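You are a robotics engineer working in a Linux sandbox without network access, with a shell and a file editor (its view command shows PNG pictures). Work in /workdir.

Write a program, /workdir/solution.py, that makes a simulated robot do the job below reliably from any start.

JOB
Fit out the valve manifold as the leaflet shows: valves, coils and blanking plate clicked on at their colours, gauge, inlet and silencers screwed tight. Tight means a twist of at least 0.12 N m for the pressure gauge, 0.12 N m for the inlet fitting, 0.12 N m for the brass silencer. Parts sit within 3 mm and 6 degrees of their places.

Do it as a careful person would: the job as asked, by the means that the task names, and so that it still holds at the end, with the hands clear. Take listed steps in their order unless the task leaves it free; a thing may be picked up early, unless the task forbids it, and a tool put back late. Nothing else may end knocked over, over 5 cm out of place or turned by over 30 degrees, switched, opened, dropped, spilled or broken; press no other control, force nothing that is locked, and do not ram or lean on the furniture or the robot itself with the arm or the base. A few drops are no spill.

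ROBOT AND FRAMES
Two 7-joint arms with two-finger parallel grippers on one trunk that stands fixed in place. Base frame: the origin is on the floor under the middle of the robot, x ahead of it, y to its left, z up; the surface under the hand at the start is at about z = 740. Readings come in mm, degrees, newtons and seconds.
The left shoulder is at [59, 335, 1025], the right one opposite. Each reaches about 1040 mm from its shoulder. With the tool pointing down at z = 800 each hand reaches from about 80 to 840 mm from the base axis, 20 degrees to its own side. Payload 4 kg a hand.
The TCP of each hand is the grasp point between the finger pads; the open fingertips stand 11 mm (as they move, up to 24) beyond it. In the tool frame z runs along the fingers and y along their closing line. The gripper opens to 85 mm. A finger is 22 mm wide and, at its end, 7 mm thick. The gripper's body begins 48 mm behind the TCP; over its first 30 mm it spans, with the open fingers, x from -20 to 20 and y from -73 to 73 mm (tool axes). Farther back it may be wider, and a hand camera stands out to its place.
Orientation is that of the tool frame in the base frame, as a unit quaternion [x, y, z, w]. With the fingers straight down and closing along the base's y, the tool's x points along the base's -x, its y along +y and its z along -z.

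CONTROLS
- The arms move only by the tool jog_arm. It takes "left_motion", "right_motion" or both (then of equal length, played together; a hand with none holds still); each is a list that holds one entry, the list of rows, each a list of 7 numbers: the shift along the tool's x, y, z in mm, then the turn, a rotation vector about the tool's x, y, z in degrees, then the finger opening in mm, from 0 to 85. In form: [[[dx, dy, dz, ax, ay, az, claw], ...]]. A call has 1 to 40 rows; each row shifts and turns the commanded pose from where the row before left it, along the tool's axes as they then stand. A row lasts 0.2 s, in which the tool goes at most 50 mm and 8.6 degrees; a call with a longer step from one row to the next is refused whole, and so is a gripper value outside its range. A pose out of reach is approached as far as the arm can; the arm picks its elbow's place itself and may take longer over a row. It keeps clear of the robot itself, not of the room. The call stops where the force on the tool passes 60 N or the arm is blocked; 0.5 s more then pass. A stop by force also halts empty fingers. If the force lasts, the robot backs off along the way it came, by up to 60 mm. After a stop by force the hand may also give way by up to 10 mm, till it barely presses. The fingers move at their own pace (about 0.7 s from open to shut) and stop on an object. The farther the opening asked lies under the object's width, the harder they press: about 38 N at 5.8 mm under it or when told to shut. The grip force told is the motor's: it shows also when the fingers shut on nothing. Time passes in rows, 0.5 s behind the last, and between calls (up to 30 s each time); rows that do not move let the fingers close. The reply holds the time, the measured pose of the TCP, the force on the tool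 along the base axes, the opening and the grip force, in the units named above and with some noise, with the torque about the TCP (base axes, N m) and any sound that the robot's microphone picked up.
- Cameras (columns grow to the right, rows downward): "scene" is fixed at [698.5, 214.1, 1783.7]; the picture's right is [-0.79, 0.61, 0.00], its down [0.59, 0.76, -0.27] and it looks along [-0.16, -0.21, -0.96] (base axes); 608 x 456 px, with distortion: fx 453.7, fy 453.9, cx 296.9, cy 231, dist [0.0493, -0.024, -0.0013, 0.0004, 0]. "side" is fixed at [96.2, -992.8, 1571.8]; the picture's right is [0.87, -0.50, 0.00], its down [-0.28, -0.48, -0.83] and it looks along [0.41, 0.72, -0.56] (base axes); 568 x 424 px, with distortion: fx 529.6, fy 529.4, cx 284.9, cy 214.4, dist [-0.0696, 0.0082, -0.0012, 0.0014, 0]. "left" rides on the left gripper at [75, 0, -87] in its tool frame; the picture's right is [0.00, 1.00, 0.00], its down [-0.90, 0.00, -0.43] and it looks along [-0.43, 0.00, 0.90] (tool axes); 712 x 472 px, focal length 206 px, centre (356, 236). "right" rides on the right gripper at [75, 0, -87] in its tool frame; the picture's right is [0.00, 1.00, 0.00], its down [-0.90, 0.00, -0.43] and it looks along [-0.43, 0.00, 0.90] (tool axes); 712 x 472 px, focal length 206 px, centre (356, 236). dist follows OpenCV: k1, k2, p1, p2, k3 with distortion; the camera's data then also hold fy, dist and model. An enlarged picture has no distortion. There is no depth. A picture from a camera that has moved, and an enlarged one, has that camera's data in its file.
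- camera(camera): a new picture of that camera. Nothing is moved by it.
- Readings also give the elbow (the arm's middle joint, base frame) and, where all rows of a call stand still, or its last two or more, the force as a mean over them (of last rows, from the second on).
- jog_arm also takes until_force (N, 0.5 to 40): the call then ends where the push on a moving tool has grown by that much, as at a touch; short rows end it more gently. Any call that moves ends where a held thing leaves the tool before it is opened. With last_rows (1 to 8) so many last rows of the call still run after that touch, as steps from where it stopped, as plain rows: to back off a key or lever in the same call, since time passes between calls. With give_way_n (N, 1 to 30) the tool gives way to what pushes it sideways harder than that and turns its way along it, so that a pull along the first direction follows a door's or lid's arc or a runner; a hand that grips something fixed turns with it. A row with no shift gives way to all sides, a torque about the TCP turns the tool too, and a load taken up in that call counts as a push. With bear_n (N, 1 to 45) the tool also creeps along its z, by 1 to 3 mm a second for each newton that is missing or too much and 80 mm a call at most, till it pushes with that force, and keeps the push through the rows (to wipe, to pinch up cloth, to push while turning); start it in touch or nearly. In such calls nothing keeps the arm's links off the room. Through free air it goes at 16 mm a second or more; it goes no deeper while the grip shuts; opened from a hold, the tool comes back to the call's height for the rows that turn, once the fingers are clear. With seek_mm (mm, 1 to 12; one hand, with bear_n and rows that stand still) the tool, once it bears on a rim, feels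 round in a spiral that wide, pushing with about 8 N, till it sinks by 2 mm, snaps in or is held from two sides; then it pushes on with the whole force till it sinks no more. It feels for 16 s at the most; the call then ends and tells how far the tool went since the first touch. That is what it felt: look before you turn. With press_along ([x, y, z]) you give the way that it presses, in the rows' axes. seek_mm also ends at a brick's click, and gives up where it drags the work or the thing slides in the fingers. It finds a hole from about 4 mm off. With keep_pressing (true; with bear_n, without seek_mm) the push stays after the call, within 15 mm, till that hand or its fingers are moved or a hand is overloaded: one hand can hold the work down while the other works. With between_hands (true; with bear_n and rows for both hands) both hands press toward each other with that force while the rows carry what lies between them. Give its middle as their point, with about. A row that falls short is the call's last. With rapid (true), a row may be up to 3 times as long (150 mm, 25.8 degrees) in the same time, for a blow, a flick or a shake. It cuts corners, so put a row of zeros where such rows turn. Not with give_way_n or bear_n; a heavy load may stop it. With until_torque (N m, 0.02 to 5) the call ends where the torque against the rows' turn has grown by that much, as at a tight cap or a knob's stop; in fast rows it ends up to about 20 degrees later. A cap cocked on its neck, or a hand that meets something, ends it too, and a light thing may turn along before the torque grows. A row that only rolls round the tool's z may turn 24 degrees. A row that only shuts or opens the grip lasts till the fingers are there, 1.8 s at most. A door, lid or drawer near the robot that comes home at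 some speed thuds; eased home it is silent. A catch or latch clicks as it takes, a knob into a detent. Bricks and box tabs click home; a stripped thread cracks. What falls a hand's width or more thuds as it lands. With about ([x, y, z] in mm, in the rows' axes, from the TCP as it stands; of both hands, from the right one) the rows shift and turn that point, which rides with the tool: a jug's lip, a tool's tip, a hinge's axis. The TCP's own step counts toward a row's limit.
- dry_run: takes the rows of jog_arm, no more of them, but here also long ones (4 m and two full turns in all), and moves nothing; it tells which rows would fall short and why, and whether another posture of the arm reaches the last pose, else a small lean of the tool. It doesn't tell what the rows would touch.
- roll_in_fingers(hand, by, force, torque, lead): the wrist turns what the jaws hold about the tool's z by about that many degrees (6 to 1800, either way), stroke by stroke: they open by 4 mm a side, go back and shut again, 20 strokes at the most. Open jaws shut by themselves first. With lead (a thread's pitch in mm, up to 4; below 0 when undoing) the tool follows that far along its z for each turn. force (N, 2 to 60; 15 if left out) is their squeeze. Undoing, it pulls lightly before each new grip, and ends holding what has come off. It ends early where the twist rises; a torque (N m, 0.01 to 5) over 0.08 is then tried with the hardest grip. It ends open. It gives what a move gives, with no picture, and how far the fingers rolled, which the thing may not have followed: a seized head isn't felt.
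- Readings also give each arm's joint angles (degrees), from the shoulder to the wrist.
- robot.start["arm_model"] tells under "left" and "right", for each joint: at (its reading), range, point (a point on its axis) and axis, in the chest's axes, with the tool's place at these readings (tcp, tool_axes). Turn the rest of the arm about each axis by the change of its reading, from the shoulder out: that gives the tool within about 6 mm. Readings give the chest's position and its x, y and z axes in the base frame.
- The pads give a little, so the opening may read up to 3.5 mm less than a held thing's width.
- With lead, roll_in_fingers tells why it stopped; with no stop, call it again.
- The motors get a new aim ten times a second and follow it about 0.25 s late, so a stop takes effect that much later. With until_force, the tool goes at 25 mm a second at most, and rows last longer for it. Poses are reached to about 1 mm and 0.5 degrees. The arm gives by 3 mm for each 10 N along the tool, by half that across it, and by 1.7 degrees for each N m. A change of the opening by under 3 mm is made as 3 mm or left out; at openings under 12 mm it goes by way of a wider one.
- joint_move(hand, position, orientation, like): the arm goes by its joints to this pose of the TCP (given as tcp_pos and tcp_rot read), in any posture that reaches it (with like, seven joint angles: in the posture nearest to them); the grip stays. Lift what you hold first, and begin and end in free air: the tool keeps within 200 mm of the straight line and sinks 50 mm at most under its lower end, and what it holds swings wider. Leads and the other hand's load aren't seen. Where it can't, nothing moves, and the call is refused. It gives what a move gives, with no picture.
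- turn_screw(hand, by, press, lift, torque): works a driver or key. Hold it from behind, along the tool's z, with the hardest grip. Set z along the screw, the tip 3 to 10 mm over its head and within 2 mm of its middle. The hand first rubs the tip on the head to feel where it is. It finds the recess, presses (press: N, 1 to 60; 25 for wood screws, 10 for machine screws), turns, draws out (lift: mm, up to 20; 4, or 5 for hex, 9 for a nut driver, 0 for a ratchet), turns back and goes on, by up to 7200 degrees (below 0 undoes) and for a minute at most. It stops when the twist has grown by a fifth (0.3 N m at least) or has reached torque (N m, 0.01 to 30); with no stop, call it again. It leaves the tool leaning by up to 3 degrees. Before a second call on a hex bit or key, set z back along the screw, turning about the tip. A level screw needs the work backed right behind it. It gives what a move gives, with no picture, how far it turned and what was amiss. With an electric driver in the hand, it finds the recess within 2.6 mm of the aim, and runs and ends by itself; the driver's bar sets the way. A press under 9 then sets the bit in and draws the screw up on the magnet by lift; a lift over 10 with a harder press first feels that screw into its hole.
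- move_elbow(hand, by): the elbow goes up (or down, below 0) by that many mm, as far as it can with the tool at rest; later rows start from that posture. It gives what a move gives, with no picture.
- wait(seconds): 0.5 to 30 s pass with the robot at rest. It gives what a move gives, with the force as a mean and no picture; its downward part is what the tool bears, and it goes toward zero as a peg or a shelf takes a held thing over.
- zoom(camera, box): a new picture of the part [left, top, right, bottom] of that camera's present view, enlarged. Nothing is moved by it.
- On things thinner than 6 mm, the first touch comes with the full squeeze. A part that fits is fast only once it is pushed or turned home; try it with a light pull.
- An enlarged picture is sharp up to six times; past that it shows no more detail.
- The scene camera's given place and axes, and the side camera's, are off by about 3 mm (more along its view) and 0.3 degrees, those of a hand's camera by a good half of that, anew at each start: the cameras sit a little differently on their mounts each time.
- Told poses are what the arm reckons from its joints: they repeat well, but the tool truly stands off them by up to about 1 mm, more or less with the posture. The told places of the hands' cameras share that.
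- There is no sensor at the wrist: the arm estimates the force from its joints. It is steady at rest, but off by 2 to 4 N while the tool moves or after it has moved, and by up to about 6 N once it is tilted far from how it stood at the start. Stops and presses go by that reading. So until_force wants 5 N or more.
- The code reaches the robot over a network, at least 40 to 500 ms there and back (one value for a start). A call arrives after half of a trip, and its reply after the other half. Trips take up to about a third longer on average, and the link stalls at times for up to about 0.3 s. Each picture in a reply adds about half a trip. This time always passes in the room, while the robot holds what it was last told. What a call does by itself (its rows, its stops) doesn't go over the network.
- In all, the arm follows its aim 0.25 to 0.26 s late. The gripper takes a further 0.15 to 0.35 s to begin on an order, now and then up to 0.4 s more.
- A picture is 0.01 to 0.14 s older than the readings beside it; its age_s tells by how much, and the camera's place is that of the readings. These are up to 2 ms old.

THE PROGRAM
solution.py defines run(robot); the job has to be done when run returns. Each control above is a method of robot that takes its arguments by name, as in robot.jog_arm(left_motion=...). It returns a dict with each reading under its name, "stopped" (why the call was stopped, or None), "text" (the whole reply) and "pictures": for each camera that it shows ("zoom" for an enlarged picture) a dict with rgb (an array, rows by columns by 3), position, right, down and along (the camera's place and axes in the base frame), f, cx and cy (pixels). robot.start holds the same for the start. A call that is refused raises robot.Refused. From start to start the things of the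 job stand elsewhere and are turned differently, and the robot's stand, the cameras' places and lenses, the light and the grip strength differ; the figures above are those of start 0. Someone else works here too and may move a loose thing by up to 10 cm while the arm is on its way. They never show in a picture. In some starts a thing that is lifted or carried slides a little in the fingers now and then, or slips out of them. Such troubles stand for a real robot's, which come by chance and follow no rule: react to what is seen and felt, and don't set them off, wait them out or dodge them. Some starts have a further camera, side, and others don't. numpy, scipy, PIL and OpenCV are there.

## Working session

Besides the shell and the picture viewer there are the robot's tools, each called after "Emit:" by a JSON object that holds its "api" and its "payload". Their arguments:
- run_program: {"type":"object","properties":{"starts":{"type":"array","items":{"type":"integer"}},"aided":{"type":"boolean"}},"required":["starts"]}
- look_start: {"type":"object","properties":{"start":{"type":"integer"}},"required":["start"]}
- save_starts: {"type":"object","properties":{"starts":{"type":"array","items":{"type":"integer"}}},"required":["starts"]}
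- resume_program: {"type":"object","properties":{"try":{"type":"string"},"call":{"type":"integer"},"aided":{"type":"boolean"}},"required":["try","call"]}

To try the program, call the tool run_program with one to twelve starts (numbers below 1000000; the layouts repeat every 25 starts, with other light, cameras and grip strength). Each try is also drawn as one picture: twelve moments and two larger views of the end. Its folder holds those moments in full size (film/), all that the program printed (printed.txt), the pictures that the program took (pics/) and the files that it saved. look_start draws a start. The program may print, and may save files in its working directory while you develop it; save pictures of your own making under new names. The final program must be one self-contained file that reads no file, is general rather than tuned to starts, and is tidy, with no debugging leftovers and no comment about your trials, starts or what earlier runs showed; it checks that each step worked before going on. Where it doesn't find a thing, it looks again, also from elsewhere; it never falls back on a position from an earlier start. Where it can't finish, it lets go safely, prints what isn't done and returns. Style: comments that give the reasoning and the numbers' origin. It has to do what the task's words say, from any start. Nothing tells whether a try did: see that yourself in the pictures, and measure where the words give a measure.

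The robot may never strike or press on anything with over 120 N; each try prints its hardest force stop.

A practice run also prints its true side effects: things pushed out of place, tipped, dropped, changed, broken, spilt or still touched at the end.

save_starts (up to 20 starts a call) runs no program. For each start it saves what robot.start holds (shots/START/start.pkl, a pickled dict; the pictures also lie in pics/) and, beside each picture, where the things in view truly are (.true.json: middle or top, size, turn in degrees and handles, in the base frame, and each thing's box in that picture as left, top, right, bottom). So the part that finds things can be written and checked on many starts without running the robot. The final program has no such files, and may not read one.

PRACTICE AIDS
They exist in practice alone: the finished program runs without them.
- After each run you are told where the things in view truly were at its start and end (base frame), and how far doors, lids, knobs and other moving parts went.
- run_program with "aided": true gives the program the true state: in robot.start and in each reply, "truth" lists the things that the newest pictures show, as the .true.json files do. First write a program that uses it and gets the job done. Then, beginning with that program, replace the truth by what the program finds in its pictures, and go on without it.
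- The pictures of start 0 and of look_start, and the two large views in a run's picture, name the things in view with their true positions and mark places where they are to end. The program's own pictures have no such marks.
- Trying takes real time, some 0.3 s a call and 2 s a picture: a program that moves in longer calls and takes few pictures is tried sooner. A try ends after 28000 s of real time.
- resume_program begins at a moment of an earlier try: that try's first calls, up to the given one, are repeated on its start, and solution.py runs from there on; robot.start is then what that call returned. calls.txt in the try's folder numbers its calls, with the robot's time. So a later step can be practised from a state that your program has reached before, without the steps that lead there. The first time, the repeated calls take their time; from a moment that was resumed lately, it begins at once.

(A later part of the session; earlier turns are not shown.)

```bash
cd /workdir && cat src/d_arm.py src/e_plan.py
```

```text
# ------------------------------------------------------------------ moving an arm

DOWN = pose(np.c_[-X, Y, -Z])
# The hand camera in the tool frame and its lens, from the robot's data.
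LENS = pose(np.c_[Y, (-0.903, 0, -0.43), (-0.43, 0, 0.903)], (75, 0, -87))
FOCAL, FRAME = 206.0, np.array((712, 472))
WIDE = (146, 0, 566, 278)       # the part of the camera's frame that the open fingers leave free
UPPER_ARM, FOREARM, WRIST = 421, 314, 310      # lengths between the joints of the arm model
OPEN = 85
HAND = np.array([corner for box in hand_boxes(0, OPEN) for corner in product(*box.T)])
# Pressing down, the arm gives 1 mm for 1.35 N and is pushed 0.24 mm outward meanwhile.
STIFFNESS, CREEP = 1.35, 0.24


def ramp(value, easy, limit):
    """A cost that is 0 up to `easy`, 1 at `limit`, and endless beyond."""
    share = np.maximum((value - easy) / (limit - easy), 0)
    return np.where(share > 1, np.inf, share ** 2)


class Arm:
    def __init__(self, robot, side):
        self.robot, self.side = robot, side
        self.outward = Y if side == "left" else -Y
        chest = pose(np.transpose(robot.start["chest axes"]), robot.start["chest position"])
        self.shoulder = apply(chest, robot.start["arm_model"][side]["point"][1])
        self.claw = OPEN
        self.tint, self.lens_error, self.calibrated = None, np.zeros(3), False
        self.clicked = False
        self.read(robot.start)

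    def read(self, reply):
        def reading(name):
            return np.array(reply[f"{self.side}_{name}"], float)

        self.pose = pose(Rotation.from_quat(reading("tcp_rot")).as_matrix(), reading("tcp_pos"))
        self.force, self.width = reading("contact_force"), float(reading("width"))
        self.elbow, self.joints = reading("elbow"), reading("joint angles")
        self.clicked |= "snap" in str(reply.get("heard"))
        return reply

    def call(self, control, **arguments):
        try:
            return self.read(getattr(self.robot, control)(**arguments))
        except self.robot.Refused as refusal:
            raise Setback(f"{control} was refused: {refusal}") from refusal

    def posture(self, tools):
        """Where elbow and wrist are at these poses: the elbow keeps up and 20 degrees outward."""
        wrist = tools[..., :3, 3] - WRIST * tools[..., :3, 2]
        length = norm(wrist - self.shoulder, axis=-1, keepdims=True)
        ahead, lean = (wrist - self.shoulder) / length, Z + 0.35 * self.outward
        along = (UPPER_ARM ** 2 - FOREARM ** 2 + length ** 2) / (2 * length)
        aside = unit(lean - ahead * (ahead @ lean)[..., None])
        out = np.sqrt(np.maximum(UPPER_ARM ** 2 - along ** 2, 0))
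        return self.shoulder + ahead * along + aside * out, wrist

    def wrist_angles(self, tools):
        """The wrist's bend and its roll about the tool's z, which ends at +-175."""
        elbow, wrist = self.posture(tools)
        forearm, fingers = unit(wrist - elbow), tools[..., :3, 2]
        hinge = np.cross(fingers, forearm) * np.copysign(1, self.joints[5])
        bend = np.arctan2(norm(hinge, axis=-1), (forearm * fingers).sum(-1))
        roll = np.arctan2((hinge * tools[..., :3, 0]).sum(-1), (hinge * tools[..., :3, 1]).sum(-1))
        return np.degrees(bend), np.degrees(roll)

    def strain(self, tools):
        """How near these poses are to the arm's limits; endless where it can't get there."""
        wrist = self.posture(tools)[1]
        length = norm(wrist - self.shoulder, axis=-1)
        bend, roll = self.wrist_angles(tools)
        return (0.5 * ramp(length, 670, 726) + 0.5 * ramp(-length, -380, -300)
                + 0.5 * ramp(bend, 90, 110) + ramp(-bend, -45, -18)     # a straight wrist may flip
                + 0.6 * ramp(abs(roll), 115, 160)
                + ramp(-wrist[..., 0], -350, -230)                      # clear of the trunk
                + ramp(-wrist @ self.outward, -50, 480))                # and little across it

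    def motion(self, poses):
        rows = [[*step[:3, 3].tolist(), *turn_of(step).tolist(), float(self.claw)]
                for step in (inv(a) @ b for a, b in zip(poses, poses[1:]))]
        return {f"{self.side}_motion": [rows]}

    def reaches(self, path):
        try:
            reply = self.robot.dry_run(**self.motion([self.pose, *path]))
        except self.robot.Refused:
            return False
        return not str(reply.get(f"{self.side} hand would fall short")).startswith("row")

    def follow(self, path, pace=45.0, rest=0, **options):
        """Go straight from pose to pose at `pace` mm a row; give the reason if stopped."""
        poses = [self.pose]
        for end in path:
            start = poses[-1]
            distance, angle = gap(start, end)
            count = int(max(distance / pace, angle / 8.0)) + 1      # a row may turn 8.6 degrees
            poses += [shift((end - start)[:3, 3] * t) @ start @ turn(turn_of(inv(start) @ end) * t)
                      for t in np.arange(1, count + 1) / count]
        poses += poses[-1:] * rest
        for first in range(0, len(poses) - 1, 40):
            reply = self.call("jog_arm", **self.motion(poses[first:first + 41]), **options)
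            if reply["stopped"]:
                return reply["stopped"]
        return None

    def nudge(self, by, **options):
        return self.follow([shift(by) @ self.pose], rest=1, **options)

    def settle(self, target, within=0.6):
        """Go to a pose nearby and take out what the arm falls short."""
        for _ in range(3):
            distance, angle = gap(self.pose, target)
            if distance < within and angle < 0.6:
                break
            # Each move adds a scatter of about 0.4 mm, so a small miss is not made up in full.
            spare = (self.pose - target)[:3, 3] * 0.3 * (distance < 2)
            self.follow([shift(spare) @ target], pace=15, rest=2)

    def feel_down(self, target):
        """Go to a pose below; stop at a touch. Give how far short the tool ended."""
        free = self.force
        for _ in range(2):
            # The force reading drifts as the arm moves, so a stop is not always a touch.
            if not self.follow([target], pace=5, rest=1, until_force=8) or norm(self.force - free) > 6:
                break
        return self.pose[2, 3] - target[2, 3]

    def grip(self, opening):
        self.claw = min(opening, OPEN)
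        if abs(self.claw - self.width) > 1:
            self.follow([self.pose])

    def press(self, force, depth):
        """Push down in short steps until the force, the depth or a click; then let the push go.

        Gives how far down the tool went.
        """
        start, free, ordered = self.pose[:3, 3], self.force, np.zeros(3)
        inward = unit((self.shoulder - start) * (1, 1, 0))
        self.clicked = False
        for _ in range(20):
            load, sunk = self.force - free, start[2] - self.pose[2, 3]
            if load[2] > force - 1 or sunk > depth - 0.3 or self.clicked:
                break
            down = np.clip(min((force - load[2]) / STIFFNESS, depth - sunk), 1.5, 5)
            step = -Z * down
            if -ordered[2] - sunk > 1:      # in touch: keep the push from turning sideways
                step = step + CREEP * down * inward + 0.1 * load * (1, 1, 0)
            ordered += step
            if self.nudge(step):
                return start[2] - self.pose[2, 3]
        sunk = start[2] - self.pose[2, 3]
        self.nudge(self.pose[:3, 3] - start - ordered)
        return sunk

    def routes(self, target, floor, load):
        """Ways to a place over the target that keep hand and load above `floor`, best first."""
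        points = np.vstack([HAND, *load])

        def lifted(tool):
            placed = apply(tool, points)
            return shift(0, 0, max((floor(placed) - placed[:, 2]).max(), 0)) @ tool

        # An orientation is a lean from straight down and a roll. The roll goes the way round
        # that keeps the last joint off its ends; the right arm's joints count the other way.
        start = self.pose
        leans = [turn_of(swing(-Z, tool[:3, 2])) for tool in (start, target)]
        rolls = [turn_of(inv(turn(lean) @ DOWN) @ tool)[2] for lean, tool in zip(leans, (start, target))]
        wanted = self.wrist_angles(target)[1] - self.joints[6] * self.outward[1]
        roll = wanted + (rolls[1] - rolls[0] - wanted + 180) % 360 - 180

        def route(roll, bow):
            count = int(max(gap(start, target)[0] / 90, abs(roll) / 24, norm(leans[1] - leans[0]) / 16)) + 1
            return [lifted(shift(start[:3, 3] * (1 - t) + target[:3, 3] * t)
                           @ turn(leans[0] * (1 - t) ** bow + leans[1] * t ** bow)
                           @ DOWN @ turn(Z * (rolls[0] + roll * t)))
                    for t in np.linspace(0, 1, count + 1)]

        # With a bow the hand straightens up on the way, which keeps the wrist bent.
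        routes = sorted((route(roll, bow) for bow in (1, 2, 3)),
                        key=lambda path: np.minimum(self.strain(np.array(path)), 3).round(1).sum())
        return [*routes, route(roll - 360 * np.sign(roll), 2)]

    def travel(self, target, floor, load=()):
        """Rise, cross, and stop over the target."""
        for strayed in (140, 0):
            # Left to itself the elbow wanders; at the top of its swing it is clear of everything.
            if norm(self.elbow - self.posture(self.pose)[0]) > strayed:
                self.follow(self.routes(target, floor, load)[0][:1])
                self.call("move_elbow", hand=self.side, by=300)
            for path in self.routes(target, floor, load):
                if self.reaches([*path, target]):
                    stopped = self.follow(path, rest=1)
                    if stopped:
                        raise Setback(f"the {self.side} arm was stopped: {stopped}")
                    self.settle(path[-1], within=2)
                    return
        raise Setback(f"the {self.side} arm can't reach the pose")

    def picture(self, points=None):
        """An enlarged picture of those points, or else a wide one."""
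        box = WIDE
        if points is not None:
            local = apply(inv(self.pose @ LENS), points)
            pixels = np.clip(FRAME / 2 + FOCAL * local[:, :2] / np.maximum(local[:, 2:], 1), 0, FRAME)
            # Pictures are sharp up to six times.
            size = FRAME * np.clip((np.ptp(pixels, axis=0) / FRAME).max(), 1 / 6, 1)
            corner = np.clip((pixels.min(0) + pixels.max(0) - size) / 2, 0, FRAME - size)
            box = np.rint([*corner, *(corner + size)]).astype(int).tolist()
        shot = self.robot.zoom(camera=self.side, box=list(box))["pictures"]["zoom"]
        rgb = np.ascontiguousarray(shot["rgb"], np.uint8)
        if self.tint is None:       # the first picture is a wide one, and mostly table
            self.tint = np.median(rgb.reshape(-1, 3), axis=0)
        eye = pose(np.c_[shot["right"], shot["down"], shot["along"]],
                   shot["position"] + self.pose[:3, :3] @ self.lens_error)
        return Picture(rgb, eye, shot["f"], np.array((shot["cx"], shot["cy"])) - 0.5, self.tint)

    def calibrate(self):
        """The camera sits a few mm off its told place; the open pads show by how much."""
        if self.tint is None:
            self.picture()
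        shape = pads(self.width)
        picture = self.picture(apply(self.pose, shape.corners * 1.15))
        seen, quality = fit(picture, shape, self.pose, (3, 3, 3, 0, 0, 0), (), self.pose[:3, :3], 5)
        if quality > 0.45:
            self.lens_error, self.calibrated = -(inv(self.pose) @ seen)[:3, 3], True

    def body(self):
        return hand_shape(self.width), self.pose


# ------------------------------------------------------------------ choosing grasps

ROOMY, TIGHT = 16, 8        # by how much the fingers open wider than the part
HOVER = 90                  # about how high over a grasp the hand crosses


def surface(box, spacing):
    grid = np.stack(np.meshgrid(*(np.linspace(low, high, int((high - low) / spacing) + 2)
                                  for low, high in box.T)), -1).reshape(-1, 3)
    return grid[(np.isclose(grid, box[0]) | np.isclose(grid, box[1])).any(1)]


@cache
def hand_points(width, slack):
    """Points on the fingers, close together, and on the rest of the hand, farther apart."""
    boxes = hand_boxes(width, min(width + slack, OPEN))
    fingers = [surface(box, 6) for box in boxes[:4]]
    rest = [surface(box, 18) for box in boxes[4:-1]] + [surface(boxes[-1], 60)]
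    return np.float32(np.vstack(fingers)), np.float32(np.vstack(rest))


class Relief:
    """The height of whatever stands on the table, on a 1 mm grid."""
    CORNER, SIZE = np.array((100, -900)), (1000, 1800)

    def __init__(self, table, ground, bodies):
        self.table, self.grown = table, {}
        self.heights = np.float32(ground(np.indices(self.SIZE).transpose(1, 2, 0) + self.CORNER)).copy()
        solids = [apply(place, corners) for shape, place in bodies for _, corners in shape.solids]
        for points in sorted(solids, key=lambda points: points[:, 2].max()):
            hull = cv2.convexHull(np.float32(points[:, 1::-1] - self.CORNER[::-1]))[:, 0]
            fill(self.heights, hull, float(points[:, 2].max()))
        self.room = cv2.distanceTransform(np.uint8(self.heights < table + 1), cv2.DIST_L2, 5)

    def cells(self, points):
        return tuple(np.clip(points[..., k] - np.float32(self.CORNER[k] - 0.5), 0, self.SIZE[k] - 1)
                     .astype(np.int32) for k in (0, 1))

    def at(self, points, margin=0):
        """The greatest height within `margin` of each point."""
        if margin not in self.grown:
            kernel = cv2.getStructuringElement(cv2.MORPH_ELLIPSE, (2 * margin + 1,) * 2)
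            self.grown[margin] = cv2.dilate(self.heights, kernel)
        return self.grown[margin][self.cells(points)]

    def admits(self, tools, width, slack):
        """Which poses the hand can come down to; nothing overhangs, so the way is free too."""
        fingers, rest = hand_points(width, slack)
        free = np.ones(len(tools), bool)
        for points, margin, headroom in ((fingers, 4 if slack == ROOMY else 2, 0.8), (rest, 9, 4)):
            for batch in np.array_split(np.nonzero(free)[0], len(tools) // 2000 + 1):
                some = np.float32(tools[batch])
                placed = (some[:, :3, :3] @ points.T + some[:, :3, 3:]).transpose(0, 2, 1)
                free[batch] = (placed[..., 2] > self.at(placed, margin) + headroom).all(1)
        return free

    def free_spots(self, radius):
        """Bare places in front of the robot where a part can be put down: right, middle, left."""
        spots = []
        for side in (-200, 0, 200):
            grid = np.array(list(product(range(370, 540, 10), range(side - 90, side + 100, 10))))
            space = self.room[self.cells(grid)]
            best = np.argmax(np.minimum(space, 90) - 0.2 * norm(grid - (450, side), axis=1))
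            if space[best] > radius + 10:
                spots.append(np.r_[grid[best], self.table])
        return spots


@cache
def grasps(shape):
    """Every way to hold the part: tool poses in its frame, their widths, and their costs."""
    found = []
    for grip in shape.grips:
        across, boxes = np.roll(grip.axis, 1), hand_boxes(grip.width, grip.width + ROOMY)
        for angle, side, (rank, depth), aside in product(
                np.arange(0, 360, 7.5), (1, -1), enumerate(grip.depths), grip.asides):
            y, z = side * grip.axis, turn(grip.axis * angle)[:3, :3] @ across
            tool = pose(np.c_[np.cross(y, z), y, z], grip.point) @ shift(aside, 0, depth - tip(grip.width))
            # No bit of the part may be where the fingers or the palm are.
            local = apply(inv(tool), shape.corners)
            if not any(((local > low + 0.5) & (local < high - 0.5)).all(1).any() for low, high in boxes):
                found.append((tool, grip.width, grip.cost + 0.05 * rank + 0.03 * abs(aside)))
    return tuple(np.array(column) for column in zip(*found))


def lean_of(tools):
    """The sine of the fingers' angle from straight down."""
    return norm(tools[..., :2, 2], axis=-1)


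def penalty(shunned, arm, tools):
    """What went wrong once is made dearer: the same arm within 25 mm and 30 degrees."""
    return sum(0.7 * ((norm(tools[..., :3, 3] - tool[:3, 3], axis=-1) < 25)
                      & (np.einsum("...ij,ij", tools[..., :3, :3], tool[:3, :3]) > 2.7))
               for other, tool in shunned if other is arm)


@dataclass
class Step:
    """One pick and place."""
    arm: Arm
    tool: np.ndarray        # where the tool takes the part
    held: np.ndarray        # the part's pose in the tool frame
    width: float
    slack: float
    target: np.ndarray      # where the part is put
    final: bool             # whether that is its seat


class Planner:
    """Finds the cheapest chain of picks that brings a part from where it lies to its goal.

    A grasp that is free at two poses of the part links them. Each pick costs 1, and awkward or
    cramped ones more; free spots on the table serve to turn the part or to change hands.
    """

    def __init__(self, arms, relief, shape, goal, shunned):
        self.arms, self.relief, self.shape, self.shunned = arms, relief, shape, shunned
        self.tools, self.widths, self.own_cost = grasps(shape)
        self.goals = self.alike(goal, ROUND if shape.sides > 1 else 1)
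        # The last pick decides how true the part goes in: it should be a firm and upright one,
        # with the camera on the upper side, from where it sees both part and seat.
        tools = self.goals[:, None] @ self.tools
        view = 0.15 * lean_of(tools) + 0.5 * np.maximum(-tools[..., 2, 0], 0)
        self.finish = self.costs(self.goals) + self.own_cost + view[:, None]
        self.stages = self.detour = None

    @staticmethod
    def alike(place, count):
        return np.array([place @ turn(Z * 360 * k / count) for k in range(count)])

    def costs(self, places):
        """The cost of each grasp by each arm with the part at each place; endless if not free."""
        costs = np.full((len(places), len(self.arms), len(self.tools)), np.inf, np.float32)
        ups = np.einsum("pi,gij->pgj", places[:, 2, :3], self.tools[:, :3, :3])
        # The jaws close about level, and past 55 degrees of lean the hand meets the table.
        sound = (abs(ups[..., 1]) < 0.35) & (ups[..., 2] < -0.57)
        for width in np.unique(self.widths):
            place, grasp = np.nonzero(sound & (self.widths == width))
            tools = places[place] @ self.tools[grasp]
            cost = np.array([arm.strain(shift(0, 0, HOVER) @ tools) + arm.strain(tools) / 2
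                             + penalty(self.shunned, arm, tools) for arm in self.arms])
            cost += 2 * abs(tools[:, 2, 1]) + 0.12 * lean_of(tools)
            for slack, price in ((TIGHT, np.inf), (ROOMY, 0.25)):
                left = np.nonzero(np.isfinite(cost.min(0)))[0]
                cost[:, left[~self.relief.admits(tools[left], width, slack)]] += price
            costs[place, :, grasp] = cost.T
        return costs

    def plan_detours(self):
        rests = self.shape.rests[:len(self.shape.steady)]
        self.stages = np.array([shift(spot) @ turn(Z * yaw) @ rest for spot, rest, yaw in product(
            self.relief.free_spots(self.shape.radius), rests, range(0, 360, 30))]).reshape(-1, 4, 4)
        costs = self.costs(self.stages)
        way = norm(self.stages[:, :3, 3] - self.goals[0, :3, 3], axis=1) / 3000
        onward = self.finish.min(0)
        for _ in range(2):
            worth = 1 + way + (costs + self.own_cost + onward).min((1, 2))
            self.detour = costs + worth[:, None, None]
            onward = np.minimum(onward, self.detour.min(0, initial=np.inf))

    def first_step(self, place, like=None):
        """The first pick of the best chain, or None; `like` is a step to keep to if about as good."""
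        places = self.alike(place, self.shape.sides)
        costs = self.costs(places) + self.own_cost
        if like:
            tools = places[:, None] @ self.tools
            near = np.einsum("pgij,ij->pg", tools[..., :3, :3], like.tool[:3, :3]) > 2.9
            costs[:, self.arms.index(like.arm)] -= 0.3 * near
        onward = direct = self.finish.min(0)
        if (costs + direct).min() > 1 and self.stages is None:
            self.plan_detours()
        if self.stages is not None:
            onward = np.minimum(direct, self.detour.min(0, initial=np.inf))
        if not np.isfinite((costs + onward).min()):
            return None
        variant, arm, grasp = np.unravel_index(np.argmin(costs + onward), costs.shape)
        final = direct[arm, grasp] <= onward[arm, grasp]
        targets, prices = (self.goals, self.finish) if final else (self.stages, self.detour)
        tool, width = places[variant] @ self.tools[grasp], self.widths[grasp]
        slack = ROOMY if self.relief.admits(tool[None], width, ROOMY)[0] else TIGHT
        return Step(self.arms[arm], tool, inv(self.tools[grasp]), width, slack,
                    targets[np.argmin(prices[:, arm, grasp])], final)


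def plan_shove(arms, around, including, shape, place, shunned):
    """A straight push with shut fingers that takes a wedged part into the open: arm, from, to.

    `around` is the relief without the part, `including` the one with it.
    """
    corners, middle = apply(place, shape.corners), apply(place, shape.middle)
    bottom, top = corners[:, 2].min(), corners[:, 2].max()
    options = []
    for heading in range(0, 360, 15):
        frame = shift(*middle[:2], bottom + tip(0)) @ turn(Z * heading)
        way = frame[:3, 0]
        # The part itself must be free to go that way; a little scraping is allowed for.
        swept = corners + np.multiply.outer((15, 30, 45), way)[:, None]
        scraping = np.mean(around.at(swept) > swept[..., 2] + 2)
        room = min(around.room[around.cells(middle + 45 * way)], shape.radius + 25)
        for back, aside, height, roll in product(range(20, 60, 8), (0, 8, -8, 16, -16), (4, 9, 14, 20),
                                                 range(0, 360, 90)):
            if scraping < 0.05 and bottom + height < top - 4:
                ends = [frame @ shift(x, aside, height) @ DOWN @ turn(Z * roll) for x in (-back, 12)]
                options.append((300 * scraping - room + abs(aside) + height / 2 + back / 20, *ends))
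    if not options:
        raise Setback("there is no room to take it")
    costs, starts, ends = map(np.array, zip(*options))
    costs = np.array([costs + 30 * (arm.strain(starts) + arm.strain(ends) + penalty(shunned, arm, starts))
                      for arm in arms])
    for relief, t in ((including, 0), *((around, t) for t in (0.25, 0.5, 0.75, 1))):
        left = np.nonzero(np.isfinite(costs.min(0)))[0]
        costs[:, left[~relief.admits(starts[left] * (1 - t) + ends[left] * t, 0, 0)]] = np.inf
    if not np.isfinite(costs.min()):
        raise Setback("there is no room to take it")
    arm, best = np.unravel_index(np.argmin(costs), costs.shape)
    return arms[arm], starts[best], ends[best]
```

```bash
cd /workdir && cat src/f_job.py
```

```text
# ------------------------------------------------------------------ the job

TIGHTENING = 0.3            # N m: well over the 0.12 asked, as the arm's torque reading is rough
PITCH = 1.337               # of the G1/4 threads; 4 mm of it are left when a stud stands in its port
CLICK_FORCE = 40            # push fits take up to 30 N, and the force reading is a few N off
TRIES = 14                  # picks, fastenings and setbacks for one part
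# Where the TCP goes to look over the table, as (x, y towards the arm's own side).
LOOKOUTS = ((590, 260), (470, 150), (620, 430), (680, 130), (450, 430))


@dataclass(eq=False)
class Part:
    name: str
    shape: Shape
    seat: tuple             # where its foot ends, in the manifold's frame
    entry: float            # how far above that it first meets the manifold or stem
    proud: float            # how far above that it stands before it is fastened
    spanner: tuple = None   # for a screw: the fingertips' height on it, and its width there
    thumb: tuple = None     # for a push fit: where the fingertips press, and the jaws' axis
    base: "Part" = None     # what it sits on, if not on the manifold
    place: np.ndarray = None
    turned: float = 0.0     # how far it has been screwed in
    clicked: bool = False
    fast: bool = False


def parts_in_order():
    """The leaflet's steps: silencers, inlet, gauge, valves, blanking plate, coils."""
    def screw(name, shape, port, spanner):
        return Part(name, shape, (*PORTS[port], DECK - 9), 9, 4, spanner=spanner)

    colours = ("red", "yellow", "green")
    # On a valve the fingertips straddle its ports and stem.
    valves = [Part(f"{colour} valve", valve(colour), (0, STATIONS[colour], DECK), 8, 1,
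                   thumb=((0, 0, 30), Y)) for colour in colours]
    coils = [Part(f"{colour} coil", coil(colour), (17, STATIONS[colour], DECK + 30), 28, 1,
                  thumb=((0, 0, 26), X), base=base) for colour, base in zip(colours, valves)]
    plate = Part("blanking plate", PLATE, (0, STATIONS["black"], DECK), 8, 1, thumb=((-5, 0, 16), X))
    return [screw("rear silencer", SILENCER, "rear", (13, 21)),
            screw("front silencer", SILENCER, "front", (13, 21)),
            screw("inlet fitting", INLET, "inlet", (14, 22)),
            screw("pressure gauge", GAUGE, "gauge", (24, 40)), *valves, plate, *coils]


class Job:
    def __init__(self, robot):
        self.arms = [Arm(robot, "left"), Arm(robot, "right")]
        self.parts = parts_in_order()
        self.table = 740.0          # as told; measured once the manifold is found
        self.manifold = np.eye(4)
        self.leaflet = NO_LEAFLET
        self.fixtures = []          # (shape, pose) of what is fixed to the table
        self.holes = []             # where a stud can stand in a hole
        self.shunned = []           # (arm, tool pose) of tries that went wrong

    # ---- what is where

    def known(self, without=None):
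        return [(part.shape, part.place) for part in self.parts
                if part is not without and part.place is not None]

    def seat(self, part):
        return self.manifold @ shift(part.seat)

    def seated(self, part):
        """Whether the part stands in its seat, fastened or not."""
        error = inv(self.seat(part)) @ part.place
        square = error[2, 2] if part.shape.sides > 1 else min(error[0, 0], error[2, 2])
        return (norm(error[:2, 3]) < 3 and -3 < error[2, 3] < part.proud + 3
                and square > np.cos(np.radians(6)))

    def ground(self, points):
        """The height of the table, or of the leaflet: it leans back by more than 1 in 3."""
        local = (points[..., :2] - self.manifold[:2, 3]) @ self.manifold[:2, :2]
        foot, right, left = self.leaflet
        beside = np.maximum(np.maximum(right - local[..., 1], local[..., 1] - left) - 50, 0)
        return self.table + np.clip(3 * (local[..., 0] - foot + 3) - 10 * beside, 0, 300)

    def floor(self, points):
        """How low the hand and its load may be on their way: over a valve stem, mounted or not."""
        tops = [apply(place, shape.corners)[:, 2].max() for shape, place in self.known()]
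        return np.maximum(max([self.table + 58, *tops]), self.ground(points)) + 15

    def relief(self, without=None):
        return Relief(self.table, self.ground, self.fixtures + self.known(without))

    def levels_under(self, picture, pixel):
        """The heights on which a thing seen at that pixel could be standing."""
        levels = [self.table]
        for shape, place in self.fixtures:
            size = shape.solids[0][1].max(0)
            spot = apply(inv(place), picture.on_level(pixel, self.table + size[2] + 15))
            if (abs(spot[:2]) < size[:2] + 5).all():
                levels.append(self.table + size[2])
        return levels + [hole[2] for hole in self.holes
                         if norm(picture.on_level(pixel, hole[2] + 25)[:2] - hole[:2]) < 15]

    def recognise(self, arm, shape, near, part=None):
        """Take a close picture round that point; give the shape's pose there, or None."""
        picture = arm.picture(near + (shape.radius + 14) * np.r_[np.eye(3), -np.eye(3)])
        if not picture.shows(near):
            return None
        coarse = picture.shrunk(min(0.9 / picture.scale(near), 1))
        gains, pixel = evidence(coarse, self.fixtures + self.known(part)), coarse.project(near)
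        guesses = sorted((guess for level in self.levels_under(coarse, pixel)
                          for guess in resting_guesses(coarse, gains, shape, pixel, level, 16)),
                         key=lambda guess: -guess[0])
        starts = [place for _, place in guesses[:4]]
        if part and part.place is not None:
            starts.insert(0, part.place)
        covers = [arm.body()]
        # One picture tells little of the height, so the thing is taken to rest on its level.
        best = max((judged_fit(picture, shape, start, (5, 5, 0.5, 0, 0, 15), covers) for start in starts),
                   key=lambda found: found.score)
        # Unless it clearly leans on something.
        leaning = judged_fit(picture, shape, best.place, (5, 5, 3, 10, 10, 15), covers)
        if leaning.score > best.score + 0.1:
            best = leaning
        return best.place if best.quality > 0.38 and best.score > 1.0 else None

    def spot(self, views, shape, part=None):
        """Find the shape in wide pictures, and make sure of it in a close one."""
        candidates = []
        for arm, picture in views:
            gains = evidence(picture, self.fixtures + self.known(part))
            pixels = blobs(picture, gains[INDEX[shape.key]], 10, 60)
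            # The leaflet pictures the same parts, and farther out lie the neighbours' things.
            points = picture.on_level(pixels, self.table + 10)
            local = apply(inv(self.manifold), points)
            ours = (self.ground(points) < self.table + 20) & (abs(local[:, :2]) < (330, 570)).all(1)
            for pixel in pixels[ours][:6]:
                for level in self.levels_under(picture, pixel):
                    guesses = resting_guesses(picture, gains, shape, pixel, level, shape.radius * 0.8)
                    candidates.append((*guesses[0], arm))
        refuted = []
        for score, place, arm in sorted(candidates, key=lambda candidate: -candidate[0]):
            middle = apply(place, shape.middle)
            if score < 300 or len(refuted) == 3:
                break
            if not any(other is arm and norm(middle - point) < 15 for other, point in refuted):
                found = self.recognise(arm, shape, middle, part)
                if found is not None:
                    return found
                refuted.append((arm, middle))
        return None

    def lookouts(self):
        """A wide picture from each hand, from one pair of places after the other."""
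        for x, y in LOOKOUTS:
            for arm in self.arms:
                self.stand(arm, X * x + arm.outward * y + Z * (self.table + 380))
            for arm in self.arms:
                if not arm.calibrated:
                    arm.calibrate()
            yield [(arm, arm.picture()) for arm in self.arms]

    def find_fixtures(self):
        for views in self.lookouts():
            score, self.manifold = max((find_manifold(picture, self.table) for _, picture in views),
                                       key=lambda found: found[0])
            if score > 0.3 and all(arm.calibrated for arm in self.arms):
                break
        if score <= 0.3:
            raise Setback("the manifold is not in sight")
        self.fixtures = [(MANIFOLD, self.manifold)]
        self.leaflet = find_leaflet([picture for _, picture in views], self.manifold)
        holder = self.spot(views, HOLDER)
        # Each hand measures its end of the manifold from close by.
        close = []
        for arm in self.arms:
            end = apply(self.manifold, arm.outward * 70)
            self.use(arm)
            self.stand(arm, end - X * 30 + Z * 160)
            picture = arm.picture(end + np.c_[oblong(110, 260), np.full(8, DECK)])
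            place, quality = fit(picture, MANIFOLD, self.manifold, (4, 4, 4, 0, 0, 1), [arm.body()])
            if quality > 0.5:
                close.append(place)
        if close:
            close = np.array(close)
            self.manifold = shift(close[:, :3, 3].mean(0)) @ turn(turn_of(close).mean(0))
        self.table = self.manifold[2, 3]
        self.fixtures = [(MANIFOLD, self.manifold)]
        self.holes = [apply(self.manifold, (*at, DECK - 5)) for at in PORTS.values()]
        if holder is not None:
            holder[2, 3] = self.table
            self.fixtures.append((HOLDER, holder))
            self.holes += [apply(holder, (*at, 7)) for at in HOLDER_HOLES]

    def survey(self):
        """Find all loose parts anew, looking again from elsewhere while any is missing."""
        loose = [part for part in self.parts if not part.fast]
        for part in loose:
            part.place = None
        # The big and gaudy ones first: what is found no longer misleads the search for the rest.
        loose.sort(key=lambda part: (part.shape.key in ("black", "blue"), -part.shape.radius))
        for views in self.lookouts():
            for part in loose:
                if part.place is None:
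                    part.place = self.spot(views, part.shape, part)
            if all(part.place is not None for part in loose):
                break
        # The silencers are alike: the one nearer to the rear port goes there.
        rear, front = self.parts[:2]
        if not rear.fast and not front.fast:
            rear.place, front.place = sorted((rear.place, front.place), key=lambda place: (
                np.inf if place is None else gap(place, self.seat(rear))[0]))

    def look_at(self, arm, part):
        """Measure the part from where the hand hovers; it may have been moved meanwhile."""
        arm.grip(OPEN)
        part.place = self.recognise(arm, part.shape, apply(part.place, part.shape.middle), part)
        if part.place is None:
            raise Setback("it is no longer where it was")

    def look_in_hand(self, part, step, also=()):
        """Measure how the part sits in the fingers now; give the picture."""
        arm, shape = step.arm, part.shape
        if arm.width < step.width - 6:
            raise Setback("it slipped out of the fingers")
        expected = arm.pose @ step.held
        corners = apply(expected, shape.middle + (shape.corners - shape.middle) * 1.5)
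        picture = arm.picture(np.vstack([corners, *also]))
        # The jaws centre and square the part; it can only slide and pivot between the pads.
        firm, loose = (1, 0.3, 1, 1, 2, 1), (4, 0.5, 4, 2, 15, 2)
        view = [arm.body()], arm.pose[:3, :3]
        best = judged_fit(picture, shape, expected, firm, *view, 3)
        for drop, pivot in product((0, 5, 10), (0, 15, -15)):
            start = shift(0, 0, -drop) @ arm.pose @ about(Z * 10, turn(Y * pivot)) @ step.held
            slid = judged_fit(picture, shape, start, loose, *view, 5)
            if slid.score > best.score + 0.06:
                best = slid
        # Only its label tells the plate's front from its back.
        if shape is PLATE and judged_fit(picture, shape, best.place @ turn(Z * 180), firm, *view, 3
                                         ).score > best.score:
            raise Setback("it is the wrong way round")
        if best.quality < 0.35:
            raise Setback("it doesn't sit in the fingers as it should")
        step.held = inv(arm.pose) @ best.place
        return picture

    # ---- moving

    def stand(self, arm, place, splay=18):
        """Bring the empty hand there, pointing down and turned by `splay` off the wrist's limit."""
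        away = place - arm.shoulder
        heading = np.degrees(np.arctan2(away[1], away[0])) + splay * arm.outward[1]
        target = shift(place) @ turn(Z * heading) @ DOWN
        if gap(arm.pose, target)[0] > 3:
            arm.travel(target, self.floor)
        arm.grip(OPEN)

    def park(self, arm):
        self.stand(arm, X * 400 + arm.outward * 480 + Z * (self.table + 320), splay=70)

    def use(self, arm):
        for other in self.arms:
            if other is not arm:
                self.park(other)

    def approach(self, arm, tool, opening):
        """Lower the empty fingers to that pose."""
        arm.claw = min(opening, OPEN)
        arm.travel(tool, self.floor)
        if arm.feel_down(tool) > 3:
            raise Setback("the fingers met something on the way down")
        arm.settle(tool, within=0.8)

    def carry(self, part):
        """Take the part one step on: to its seat, or to a spot from where that can be done."""
        relief = self.relief(part)
        goal = shift(0, 0, part.proud) @ self.seat(part)
        planner = Planner(self.arms, relief, part.shape, goal, self.shunned)
        step = planner.first_step(part.place)
        for _ in range(3):
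            if step is None:
                return self.shove(part)
            with self.risking(step.arm, step.tool):
                self.use(step.arm)
                step.arm.travel(step.tool, self.floor)
                self.look_at(step.arm, part)
            if self.seated(part):
                return None
            looked, step = step, planner.first_step(part.place, like=step)
            if step and step.arm is looked.arm and np.less(gap(looked.tool, step.tool), (15, 25)).all():
                break
        else:
            raise Setback("it doesn't look the same twice")
        part.place, part.turned, part.clicked = None, 0.0, False
        with self.risking(step.arm, step.tool):
            self.pick(step)
        with self.risking(step.arm, step.target @ inv(step.held)):
            try:
                return (self.insert if step.final else self.put_down)(part, step, relief)
            except Setback:
                self.let_go(step, relief)
                raise

    @contextmanager
    def risking(self, arm, tool):
        """Remember this pose if what is done there goes wrong, so as to try another one."""
        try:
            yield
        except Setback:
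            self.shunned.append((arm, tool))
            raise

    def shove(self, part):
        arm, start, end = plan_shove(self.arms, self.relief(part), self.relief(), part.shape,
                                     part.place, self.shunned)
        self.shunned.append((arm, start))
        self.use(arm)
        arm.travel(start, self.floor)
        part.place = None
        self.approach(arm, start, 3)
        arm.follow([end], pace=5, until_force=10)
        arm.nudge(unit((start - end)[:3, 3]) * 3)

    def pick(self, step):
        arm = step.arm
        self.approach(arm, step.tool, step.width + step.slack)
        arm.grip(0)
        # The pads give up to 3.5 mm, and a hexagon may roll from its corners onto its flats.
        if not step.width - 6 < arm.width < step.width + 2.5:
            arm.grip(step.width + step.slack)
            raise Setback("the fingers did not close on it")

    @staticmethod
    def tool_for(part, step, target):
        """The tool pose that brings the held part to the target; a round one turns least."""
        place = step.arm.pose @ step.held
        if part.shape.sides > 1:
            target = pose((swing(place[:3, 2], target[:3, 2]) @ place)[:3, :3], target[:3, 3])
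        return target @ inv(step.held)

    def fly(self, part, step):
        step.arm.travel(step.target @ inv(step.held), self.floor, apply(step.held, part.shape.corners))

    @staticmethod
    def release(step, relief):
        arm = step.arm
        roomy = relief.admits(shift(0, 0, 2) @ arm.pose[None], step.width, ROOMY)[0]
        arm.grip(step.width + (ROOMY if roomy else TIGHT))
        arm.nudge(Z * 45, pace=15)

    def put_down(self, part, step, relief):
        arm = step.arm
        self.fly(part, step)
        self.look_in_hand(part, step)
        # If it has slid up in the fingers, they meet the table first and it drops the rest.
        tools = np.array([shift(0, 0, lift) for lift in range(8)]) @ self.tool_for(part, step, step.target)
        free = relief.admits(shift(0, 0, 1) @ tools, step.width, TIGHT)
        if not free.any():
            raise Setback("held like this it can't be laid down")
        tool = tools[np.argmax(free)]
        arm.follow([shift(0, 0, arm.pose[2, 3] - tool[2, 3]) @ tool])
        if arm.feel_down(shift(0, 0, 0.3) @ tool) > 4:
            raise Setback("something is on the spot where it was to be put")
        place = arm.pose @ step.held
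        self.release(step, relief)
        levelled = swing(place[:3, :3] @ step.target[2, :3], Z) @ place
        part.place = pose(levelled[:3, :3], (*place[:2, 3], step.target[2, 3]))

    def insert(self, part, step, relief):
        arm = step.arm
        base = part.base or Part("manifold", MANIFOLD, (0, 0, 0), 0, 0)
        self.fly(part, step)
        seat = self.seat(part)
        for _ in range(3):
            if arm.feel_down(shift(0, 0, part.entry + 22) @ self.tool_for(part, step, seat)) > 3:
                raise Setback("something is over its seat")
            # Part and seat are measured in one picture, so the arm's own errors drop out.
            around = seat[:3, 3] + np.c_[oblong(*((80, 30) if part.base else (100, 90))), np.zeros(8)]
            picture = self.look_in_hand(part, step, [around])
            covers = [arm.body(), (part.shape, arm.pose @ step.held), *self.known(base)]
            found, quality = fit(picture, base.shape, self.seat(base), (1.5, 1.5, 1, 0, 0, 0.2), covers,
                                 reach=3)
            if quality > 0.28:
                seat = found @ shift(np.subtract(part.seat, base.seat))
            tool = self.tool_for(part, step, seat)
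            if not relief.admits(shift(0, 0, part.proud + 2) @ tool[None], step.width, TIGHT)[0]:
                raise Setback("held like this it can't be put in")
            arm.settle(shift(0, 0, part.entry + 2.5) @ tool)
            # 14 N slide it down a chamfer, but not through the fingers.
            depth = arm.pose[2, 3] - tool[2, 3] - part.proud
            if arm.press(14, depth + 0.5) > depth - 2.5:
                break
            arm.nudge(Z * (tool[2, 3] + part.entry + 24 - arm.pose[2, 3]), pace=10)
        else:
            raise Setback("it doesn't go in")
        self.release(step, relief)
        part.clicked = arm.clicked
        part.place = pose((tool @ step.held)[:3, :3], self.seat(part)[:3, 3] + Z * part.proud)

    def let_go(self, step, relief):
        """Set whatever the hand holds down on a bare spot, as it is, and draw back."""
        arm = step.arm
        if arm.claw == 0 and arm.width > 5:
            # How the part hangs is not known, so all within 45 mm of the fingertips is kept clear.
            load = Z * tip(arm.width) + 45 * np.r_[np.eye(3), -np.eye(3)]
            for spot in sorted(relief.free_spots(45), key=lambda spot: norm(spot - arm.pose[:3, 3])):
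                with suppress(Setback):
                    arm.travel(pose(arm.pose[:3, :3], spot + Z * 25), self.floor, load)
                    break
            arm.feel_down(shift(0, 0, self.table + 15 - arm.pose[2, 3]) @ arm.pose)
            arm.nudge(Z * 1.5)
        arm.grip(max(arm.width, step.width) + ROOMY)
        arm.nudge(Z * 45, pace=15)

    # ---- fastening

    def fastening_pose(self, part, arms):
        """The easiest arm and upright tool pose for screwing or pressing the seated part."""
        place = part.place
        if part.spanner:
            point, opening, axis, turns = Z * part.spanner[0], part.spanner[1], Y, range(0, 360, 60)
            frame = swing(place[:3, 2], Z) @ place
        else:
            (point, axis), opening, turns, frame = part.thumb, 13, (0, 180), self.manifold
        tools = [pose(frame[:3, :3], place[:3, 3]) @ shift(point) @ turn(Z * angle)
                 @ pose(np.c_[np.cross(axis, -Z), axis, -Z]) @ shift(0, 0, -tip(opening)) for angle in turns]

        def cost(option):
            arm, tool = option
            distance, angle = gap(arm.pose, tool)
            return arm.strain(tool) + penalty(self.shunned, arm, tool) + distance / 3000 + angle / 1000

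        return min(product(arms, tools), key=cost)

    def fasten(self, part):
        """Look at the part from above, then screw it tight or press it home."""
        arm, tool = self.fastening_pose(part, self.arms)
        with self.risking(arm, tool):
            self.use(arm)
            arm.travel(tool, self.floor)
            self.look_at(arm, part)
            if not self.seated(part):
                raise Setback("it is not in its seat")
            (self.screw if part.spanner else self.click)(part, *self.fastening_pose(part, [arm]))
        part.place = pose(part.place[:3, :3], self.seat(part)[:3, 3])
        part.fast = True

    def screw(self, part, arm, tool):
        def roll(by, **options):
            reply = arm.call("roll_in_fingers", hand=arm.side, by=by, force=15,
                             lead=PITCH * float(np.sign(by)), **options)
            part.turned += np.sign(by) * abs(reply["fingers rolled"])
            return reply["stopped"]

        self.approach(arm, tool, part.spanner[1] + 12)
        # A call ends after some strokes without a stop; the thread takes three turns.
        stopped = roll(1800, torque=TIGHTENING) or roll(1800, torque=TIGHTENING) or roll(720, torque=TIGHTENING)
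        tight = "torque asked" in str(stopped)
        jammed = tight and part.turned * PITCH / 360 < part.proud - 1.5
        if jammed:
            roll(-int(part.turned) - 90)
            part.turned = 0.0
            arm.grip(part.spanner[1] + 12)
        arm.nudge(Z * 45, pace=15)
        if jammed or not tight:
            raise Setback("it jammed before it was down" if jammed else "it did not come tight")

    def click(self, part, arm, tool):
        if not part.clicked:
            self.approach(arm, shift(0, 0, 4) @ tool, 13)
            arm.press(CLICK_FORCE, 10)
            arm.nudge(Z * 45, pace=15)
            if not arm.clicked:
                raise Setback("it did not click")

    # ---- the whole

    def mount(self, part):
        self.shunned = []
        for _ in range(TRIES):
            try:
                if part.place is None:
                    self.survey()
                if part.place is None:
                    print(f"{part.name}: nowhere in sight")
                    return
                if self.seated(part):
                    self.fasten(part)
                    print(f"{part.name}: done")
                    return
                self.carry(part)
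            except Setback as setback:
                print(f"{part.name}: {setback}")

    def work(self):
        self.find_fixtures()
        # A second round takes up what was left over, as the table is emptier by then.
        for part in self.parts * 2:
            if not part.fast and (part.base is None or part.base.fast):
                self.mount(part)


def run(robot):
    job = Job(robot)
    try:
        job.work()
    except Setback as setback:
        print(f"Stopped: {setback}")
    for arm in job.arms:
        with suppress(Setback):
            job.park(arm)
    missing = [part.name for part in job.parts if not part.fast]
    print("Not done: " + ", ".join(missing) if missing else "The manifold is fitted out.")
```

```bash
cd /workdir && cat dev/debug.py dev/core.py dev/lg.py dev/build.sh dev/t7.py; ls dev
```

```text
# ===== development add-on (not part of the final program)
import time as _time, traceback as _tb, pickle as _pk
np.set_printoptions(precision=1, suppress=True, linewidth=220)
_D = dict(t=0.0, n=0, truth=[], calls=0, depth=0, pics=[], last=None)
_LOG = open('log.txt', 'w')
def _log(*a):
    _LOG.write('%6.1f #%-4d' % (_D['t'], _D['calls']) + '  ' * _D['depth'] + ' '.join(str(x) for x in a) + '\n'); _LOG.flush()
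_print = print
def print(*a):
    _log('>>', *a)
    if 'done' not in a[0] or 'Not' in a[0]: _print('%.0f' % _D['t'], *a)
def _P(T):
    return '%s z%s x%s' % (T[:3, 3], (T[:3, 2] * 100).round().astype(int), (T[:3, 0] * 100).round().astype(int))
class _Proxy:
    def __init__(s, r): s._r = r; s.start = r.start; s.Refused = r.Refused; _D['t'] = r.start['t']
    def __getattr__(s, name):
        f = getattr(s._r, name)
        def g(**k):
            rep = f(**k); _D['calls'] += 1
            _D['t'] = rep.get('t', _D['t'])
            if rep.get('truth') is not None: _D['truth'] = rep['truth']
            if name == 'dry_run':
                short = [v for kk, v in rep.items() if 'short' in kk]
                if 'row' in str(short): _log('dry', str(rep['text'])[:300].replace('\n', ' | '))
            elif name == 'zoom': pass
            else:
                side = k.get('hand') or ('left' if 'left_motion' in k else 'right')
                if name == 'wait': side = 'left'
                rows = k.get(side + '_motion', [[]])[0]
                _log('.', name[:4], side[0], len(rows), {a: b for a, b in k.items() if 'motion' not in a and a != 'hand'} or '', np.array(rep[side + '_tcp_pos']), 'F', np.array(rep[side + '_contact_force']), 'w', rep[side + '_width'],
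                     *(['STOP', rep['stopped']] if rep.get('stopped') else []), *(['HEARD', rep['heard']] if rep.get('heard') else []),
                     *(['rolled', rep.get('fingers rolled'), rep.get('strokes')] if name.startswith('roll') else []),
                     )
            return rep
        return g
def _overlay(pic, bodies, name):
    im = pic.rgb.copy()
    for sh, pl in bodies:
        if pl is None: continue
        try: P, N, i, o = edge_points(pic, sh, pl, np.zeros(pic.rgb.shape[:2], np.uint8))
        except Exception: continue
        for p in pic.project(P): cv2.circle(im, tuple(np.rint(p * 8).astype(int).tolist()), 7, (255, 0, 255), -1, cv2.LINE_AA, 3)
    fn = 'o%03d_%s.jpg' % (_D['n'], name.replace(' ', '_')); _D['n'] += 1
    cv2.imwrite(fn, im[..., ::-1]); return fn
def _err(shape, name, place):
    if place is None: return 'NONE'
    m = apply(place, shape.middle); tr = _D['truth']
    if isinstance(tr, dict): tr = tr.get('things', [])
    c = [t for t in tr if t['name'].split()[-1] == name.split()[-1] and ('silencer' in name or t['name'] == name)]
    if not c: return ''
    t = min(c, key=lambda t: norm(np.array(t['centre']) - m))
    return 'ERR %s truth tilt %s yaw %s' % (m - t['centre'], t.get('tilt'), t.get('yaw'))
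_pic = Arm.picture
def _picture(self, *a, **k):
    p = _pic(self, *a, **k); _D['last'] = p
    _D['pics'].append(dict(n=_D['n'], call=_D['calls'], side=self.side, eye=p.eye, focal=p.focal, centre=p.centre, tint=p.tint, tool=self.pose, width=self.width, truth=_D['truth'],
                           png=cv2.imencode('.png', p.rgb)[1]))
    return p
Arm.picture = _picture
def _wrap(cls, name, after=None):
    f = getattr(cls, name, None)
    if f is None: return
    def g(self, *a, **k):
        _log(name, *[x.name if isinstance(x, Part) else x.side if isinstance(x, Arm) else '' for x in a]); _D['depth'] += 1
        try:
            r = f(self, *a, **k)
            if after: after(self, r, *a, **k)
            return r
        except Setback as e:
            if name in ('look_in_hand',) and _D['last'] is not None: _log(_overlay(_D['last'], [(a[0].shape, a[1].arm.pose @ a[1].held)], 'FAIL_' + name))
            raise
        finally: _D['depth'] -= 1
    setattr(cls, name, g)
def _a_rec(self, r, arm, shape, near, part=None, expected=None, **k):
    nm = part.name if part else 'holder'
    _log('->', 'near', near, _P(r) if r is not None else None, _err(shape, nm, r), _overlay(_D['last'], [(shape, r)], nm))
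def _a_hand(self, r, part, step, *a, **k):
    pl = step.arm.pose @ step.held
    _log('->', _P(pl), 'held', _P(step.held), _err(part.shape, part.name, pl), _overlay(_D['last'], [(part.shape, pl), (MANIFOLD, self.manifold)], 'hand_' + part.name))
def _a_step(self, s, *a, **k):
    if s is None: return _log('-> no step')
    _log('->', s.arm.side, 'w', s.width, s.slack, 'final' if s.final else 'stage', 'tool', _P(s.tool), 'to', _P(s.target @ inv(s.held)))
def _a_fix(self, r, *a, **k):
    _log('-> manifold', _P(self.manifold), turn_of(self.manifold), [(_P(p)) for _, p in self.fixtures[1:]], [a.lens_error for a in self.arms],
         self.leaflet)
_wrap(Job, 'recognise', _a_rec); _wrap(Job, 'look_in_hand', _a_hand); _wrap(Planner, 'first_step', _a_step); _wrap(Job, 'find_fixtures', _a_fix)
for _n in 'survey carry pick put_down insert let_go fasten screw click mount shove'.split(): _wrap(Job, _n)
for _n in 'press feel_down'.split(): _wrap(Arm, _n)
def _a_travel(self, r, *a, **k):
    _log('posture', self.side[0], 'elbow off %.0f' % norm(self.elbow - self.posture(self.pose)[0]), 'dy %.0f' % ((self.elbow - self.posture(self.pose)[0]) @ self.outward), 'roll err %.0f' % (self.joints[6] * self.outward[1] - self.wrist_angles(self.pose)[1]), self.joints.round().astype(int))
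_wrap(Arm, 'travel', _a_travel)
_fit = fit
def fit(picture, shape, place, *a, **k):
    r = _fit(picture, shape, place, *a, **k)
    if shape is MANIFOLD or (shape.height == 58 and a and a[0][5] < 0.5): _log('fit base q%.2f' % r[1], (r[0] - place)[:3, 3])
    return r
_run = run
def run(robot):
    t0 = _time.process_time()
    try: _run(_Proxy(robot))
    except Exception: _log(_tb.format_exc()); _print(_tb.format_exc()[-300:])
    _print('t %.0f calls %d pics %d cpu %.0f' % (_D['t'], _D['calls'], len(_D['pics']), _time.process_time() - t0))
    _pk.dump(_D['pics'], open('pics.pkl', 'wb'))
import sys,glob
src=''.join(open(f).read() for f in sorted(glob.glob('/workdir/src/[a-e]_*.py')))
exec(compile(src,'core','exec'))
np.set_printoptions(precision=2,suppress=True,linewidth=200)
def mkpic(c,tint,off=np.zeros(3)):
    eye=pose(np.column_stack([c['right'],c['down'],c['along']]),c['position']+(c['T'][:3,:3]@off if c.get('T') is not None else 0))
    return Picture(c['rgb'],eye,c['f'],np.array([c['cx'],c['cy']])-0.5,tint)
def overlay(pic,bodies,k=1):
    im=cv2.resize(pic.rgb,None,fx=k,fy=k,interpolation=cv2.INTER_CUBIC).copy()
    for sh,pl in bodies:
        P,N,i,o=edge_points(pic,sh,pl,np.zeros(pic.rgb.shape[:2],np.uint8))
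        for p in pic.project(P): cv2.circle(im,tuple(np.rint(((p+0.5)*k-0.5)*8).astype(int).tolist()),6,(255,0,255),-1,cv2.LINE_AA,3)
    return im
def tile(ims,cols,out='/workdir/v/a.png',k=1):
    h=max(i.shape[0] for i in ims); w=max(i.shape[1] for i in ims); rows=-(-len(ims)//cols)
    W=np.zeros((rows*h,cols*w,3),np.uint8)
    for n,i in enumerate(ims): W[n//cols*h:n//cols*h+i.shape[0],n%cols*w:n%cols*w+i.shape[1]]=i
    if k!=1: W=cv2.resize(W,None,fx=k,fy=k,interpolation=cv2.INTER_AREA)
    cv2.imwrite(out,W[...,::-1])
def shape_of(name):
    w=name.split()
    if w[-1]=='valve': return valve(w[0])
    if w[-1]=='coil': return coil(w[0])
    return {'brass silencer':SILENCER,'inlet fitting':INLET,'pressure gauge':GAUGE,'blanking plate':PLATE}.get(name)
def loadpics(run):
    import pickle
    P=pickle.load(open(glob.glob('/workdir/runs/%s*/pics.pkl'%run)[0],'rb')); out={}
    for p in P: out[p['call']]=p
    return out
def topic(p): return Picture(cv2.imdecode(p['png'],1),p['eye'],p['focal'],p['centre'],p['tint'])
import sys,re
# usage: lg.py run from_t to_t [level]  level 0: events only, 1: + results, 2: + moves
d,a,b=sys.argv[1],float(sys.argv[2]),float(sys.argv[3]); lv=int(sys.argv[4]) if len(sys.argv)>4 else 1
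import glob
for f in sorted(glob.glob('/workdir/runs/%s*/log.txt'%d)):
  print('==',f.split('/')[-2])
  for l in open(f):
    try: t=float(l[:6])
    except: print(l.rstrip()); continue
    if not a<=t<=b: continue
    body=l[12:].strip(); w=body.split()[0] if body else ''
    k=2
    if w=='>>' or 'HEARD' in body or ('STOP' in body and 'as much as was asked' not in body) or 'FAIL' in body: k=0
    elif w in('->','dry','fit') or '. roll ' in body or '. move' in body or w in('let_go','survey','shove','check'): k=1
    elif w in('travel','feel_down','recognise','first_step','look_in_hand','release','carry','mount','posture'): k=3
    if k<=lv:
        body=re.sub(r'\s+',' ',body).replace('[ ','[').replace('(1 is at the shoulder)','').replace("{'until_force': 8}",'uf').replace('hand would fall short','')
        body=re.sub(r'stopped in row (\d+) \(\w+ hand\): the force on the tool changed by as much as was asked.*?( HEARD| J |$)',r'row\1 touch\2',body)
        body=re.sub(r"\{'by.*?\}",'',body); body=re.sub(r'_[a-z_]+\.jpg','',body); body=re.sub(r'row \d+(, \d+)+ ','',body)
        print('%.0f %s %s'%(t,l[7:12].strip(),body[:190]))
#!/bin/bash
cd /workdir; cat src/[a-f]_*.py > solution.py; [ "$1" = debug ] && cat dev/debug.py >> solution.py; python -m py_compile solution.py && rm -rf __pycache__ && wc -l solution.py
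import sys; sys.path.insert(0,'/workdir/dev')
from core import *
P=loadpics('014'); ims=[]
for call,t,z,x in [(67,[-9.2,-.2,34.8],[72,1,-69],[-1,100,1]),(77,[-8.8,-.1,34.5],[74,1,-67],[-1,100,1]),(88,[-8.4,.1,34.6],[76,1,-65],[-1,100,1]),(174,[-8.5,.4,35.4],[72,-1,-69],[1,100,0]),(240,[-3.5,.2,34.1],[16,2,-99],[0,-100,-2])]:
    p=P[call]; pic=topic(p); z=unit(z); x=unit(x-z*(z@x)); held=pose(np.c_[x,np.cross(z,x),z],t); T=p['tool']; covers=[(hand_shape(p['width']),T)]
    tr=[t for t in p['truth'] if 'silencer' in t['name']]; 
    best=None
    for piv in (0,10,-10):
        pl,q=fit(pic,SILENCER,T@about(Z*10,turn(Y*piv))@held,(4,0.5,4,2,15,2),covers,T[:3,:3],5); m=apply(pl,SILENCER.middle); t=min(tr,key=lambda t:norm(t['centre']-m))
        sc=q+agreement(pic,SILENCER,pl,covers)
        print(call,piv,'q %.2f s %.2f'%(q,sc),'z',pl[:3,2]*100,'tilt %.1f'%np.degrees(np.arccos(pl[2,2])),t['tilt'],'err',m-t['centre'])
        if best is None or sc>best[0]: best=sc,pl
    ims.append(overlay(pic,[(SILENCER,best[1])])[20:320,200:520])
tile(ims,5)
b2.py
build.sh
bundle.py
collect_old.py
core.py
data.py
debug.py
lg.py
lib0.py
lib1.py
meas.py
model.py
mont.py
showlog.py
t0.py
t1.py
t10.py
t2.py
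t3.py
t4.py
t5.py
t6.py
t7.py
t8.py
t9.py
```

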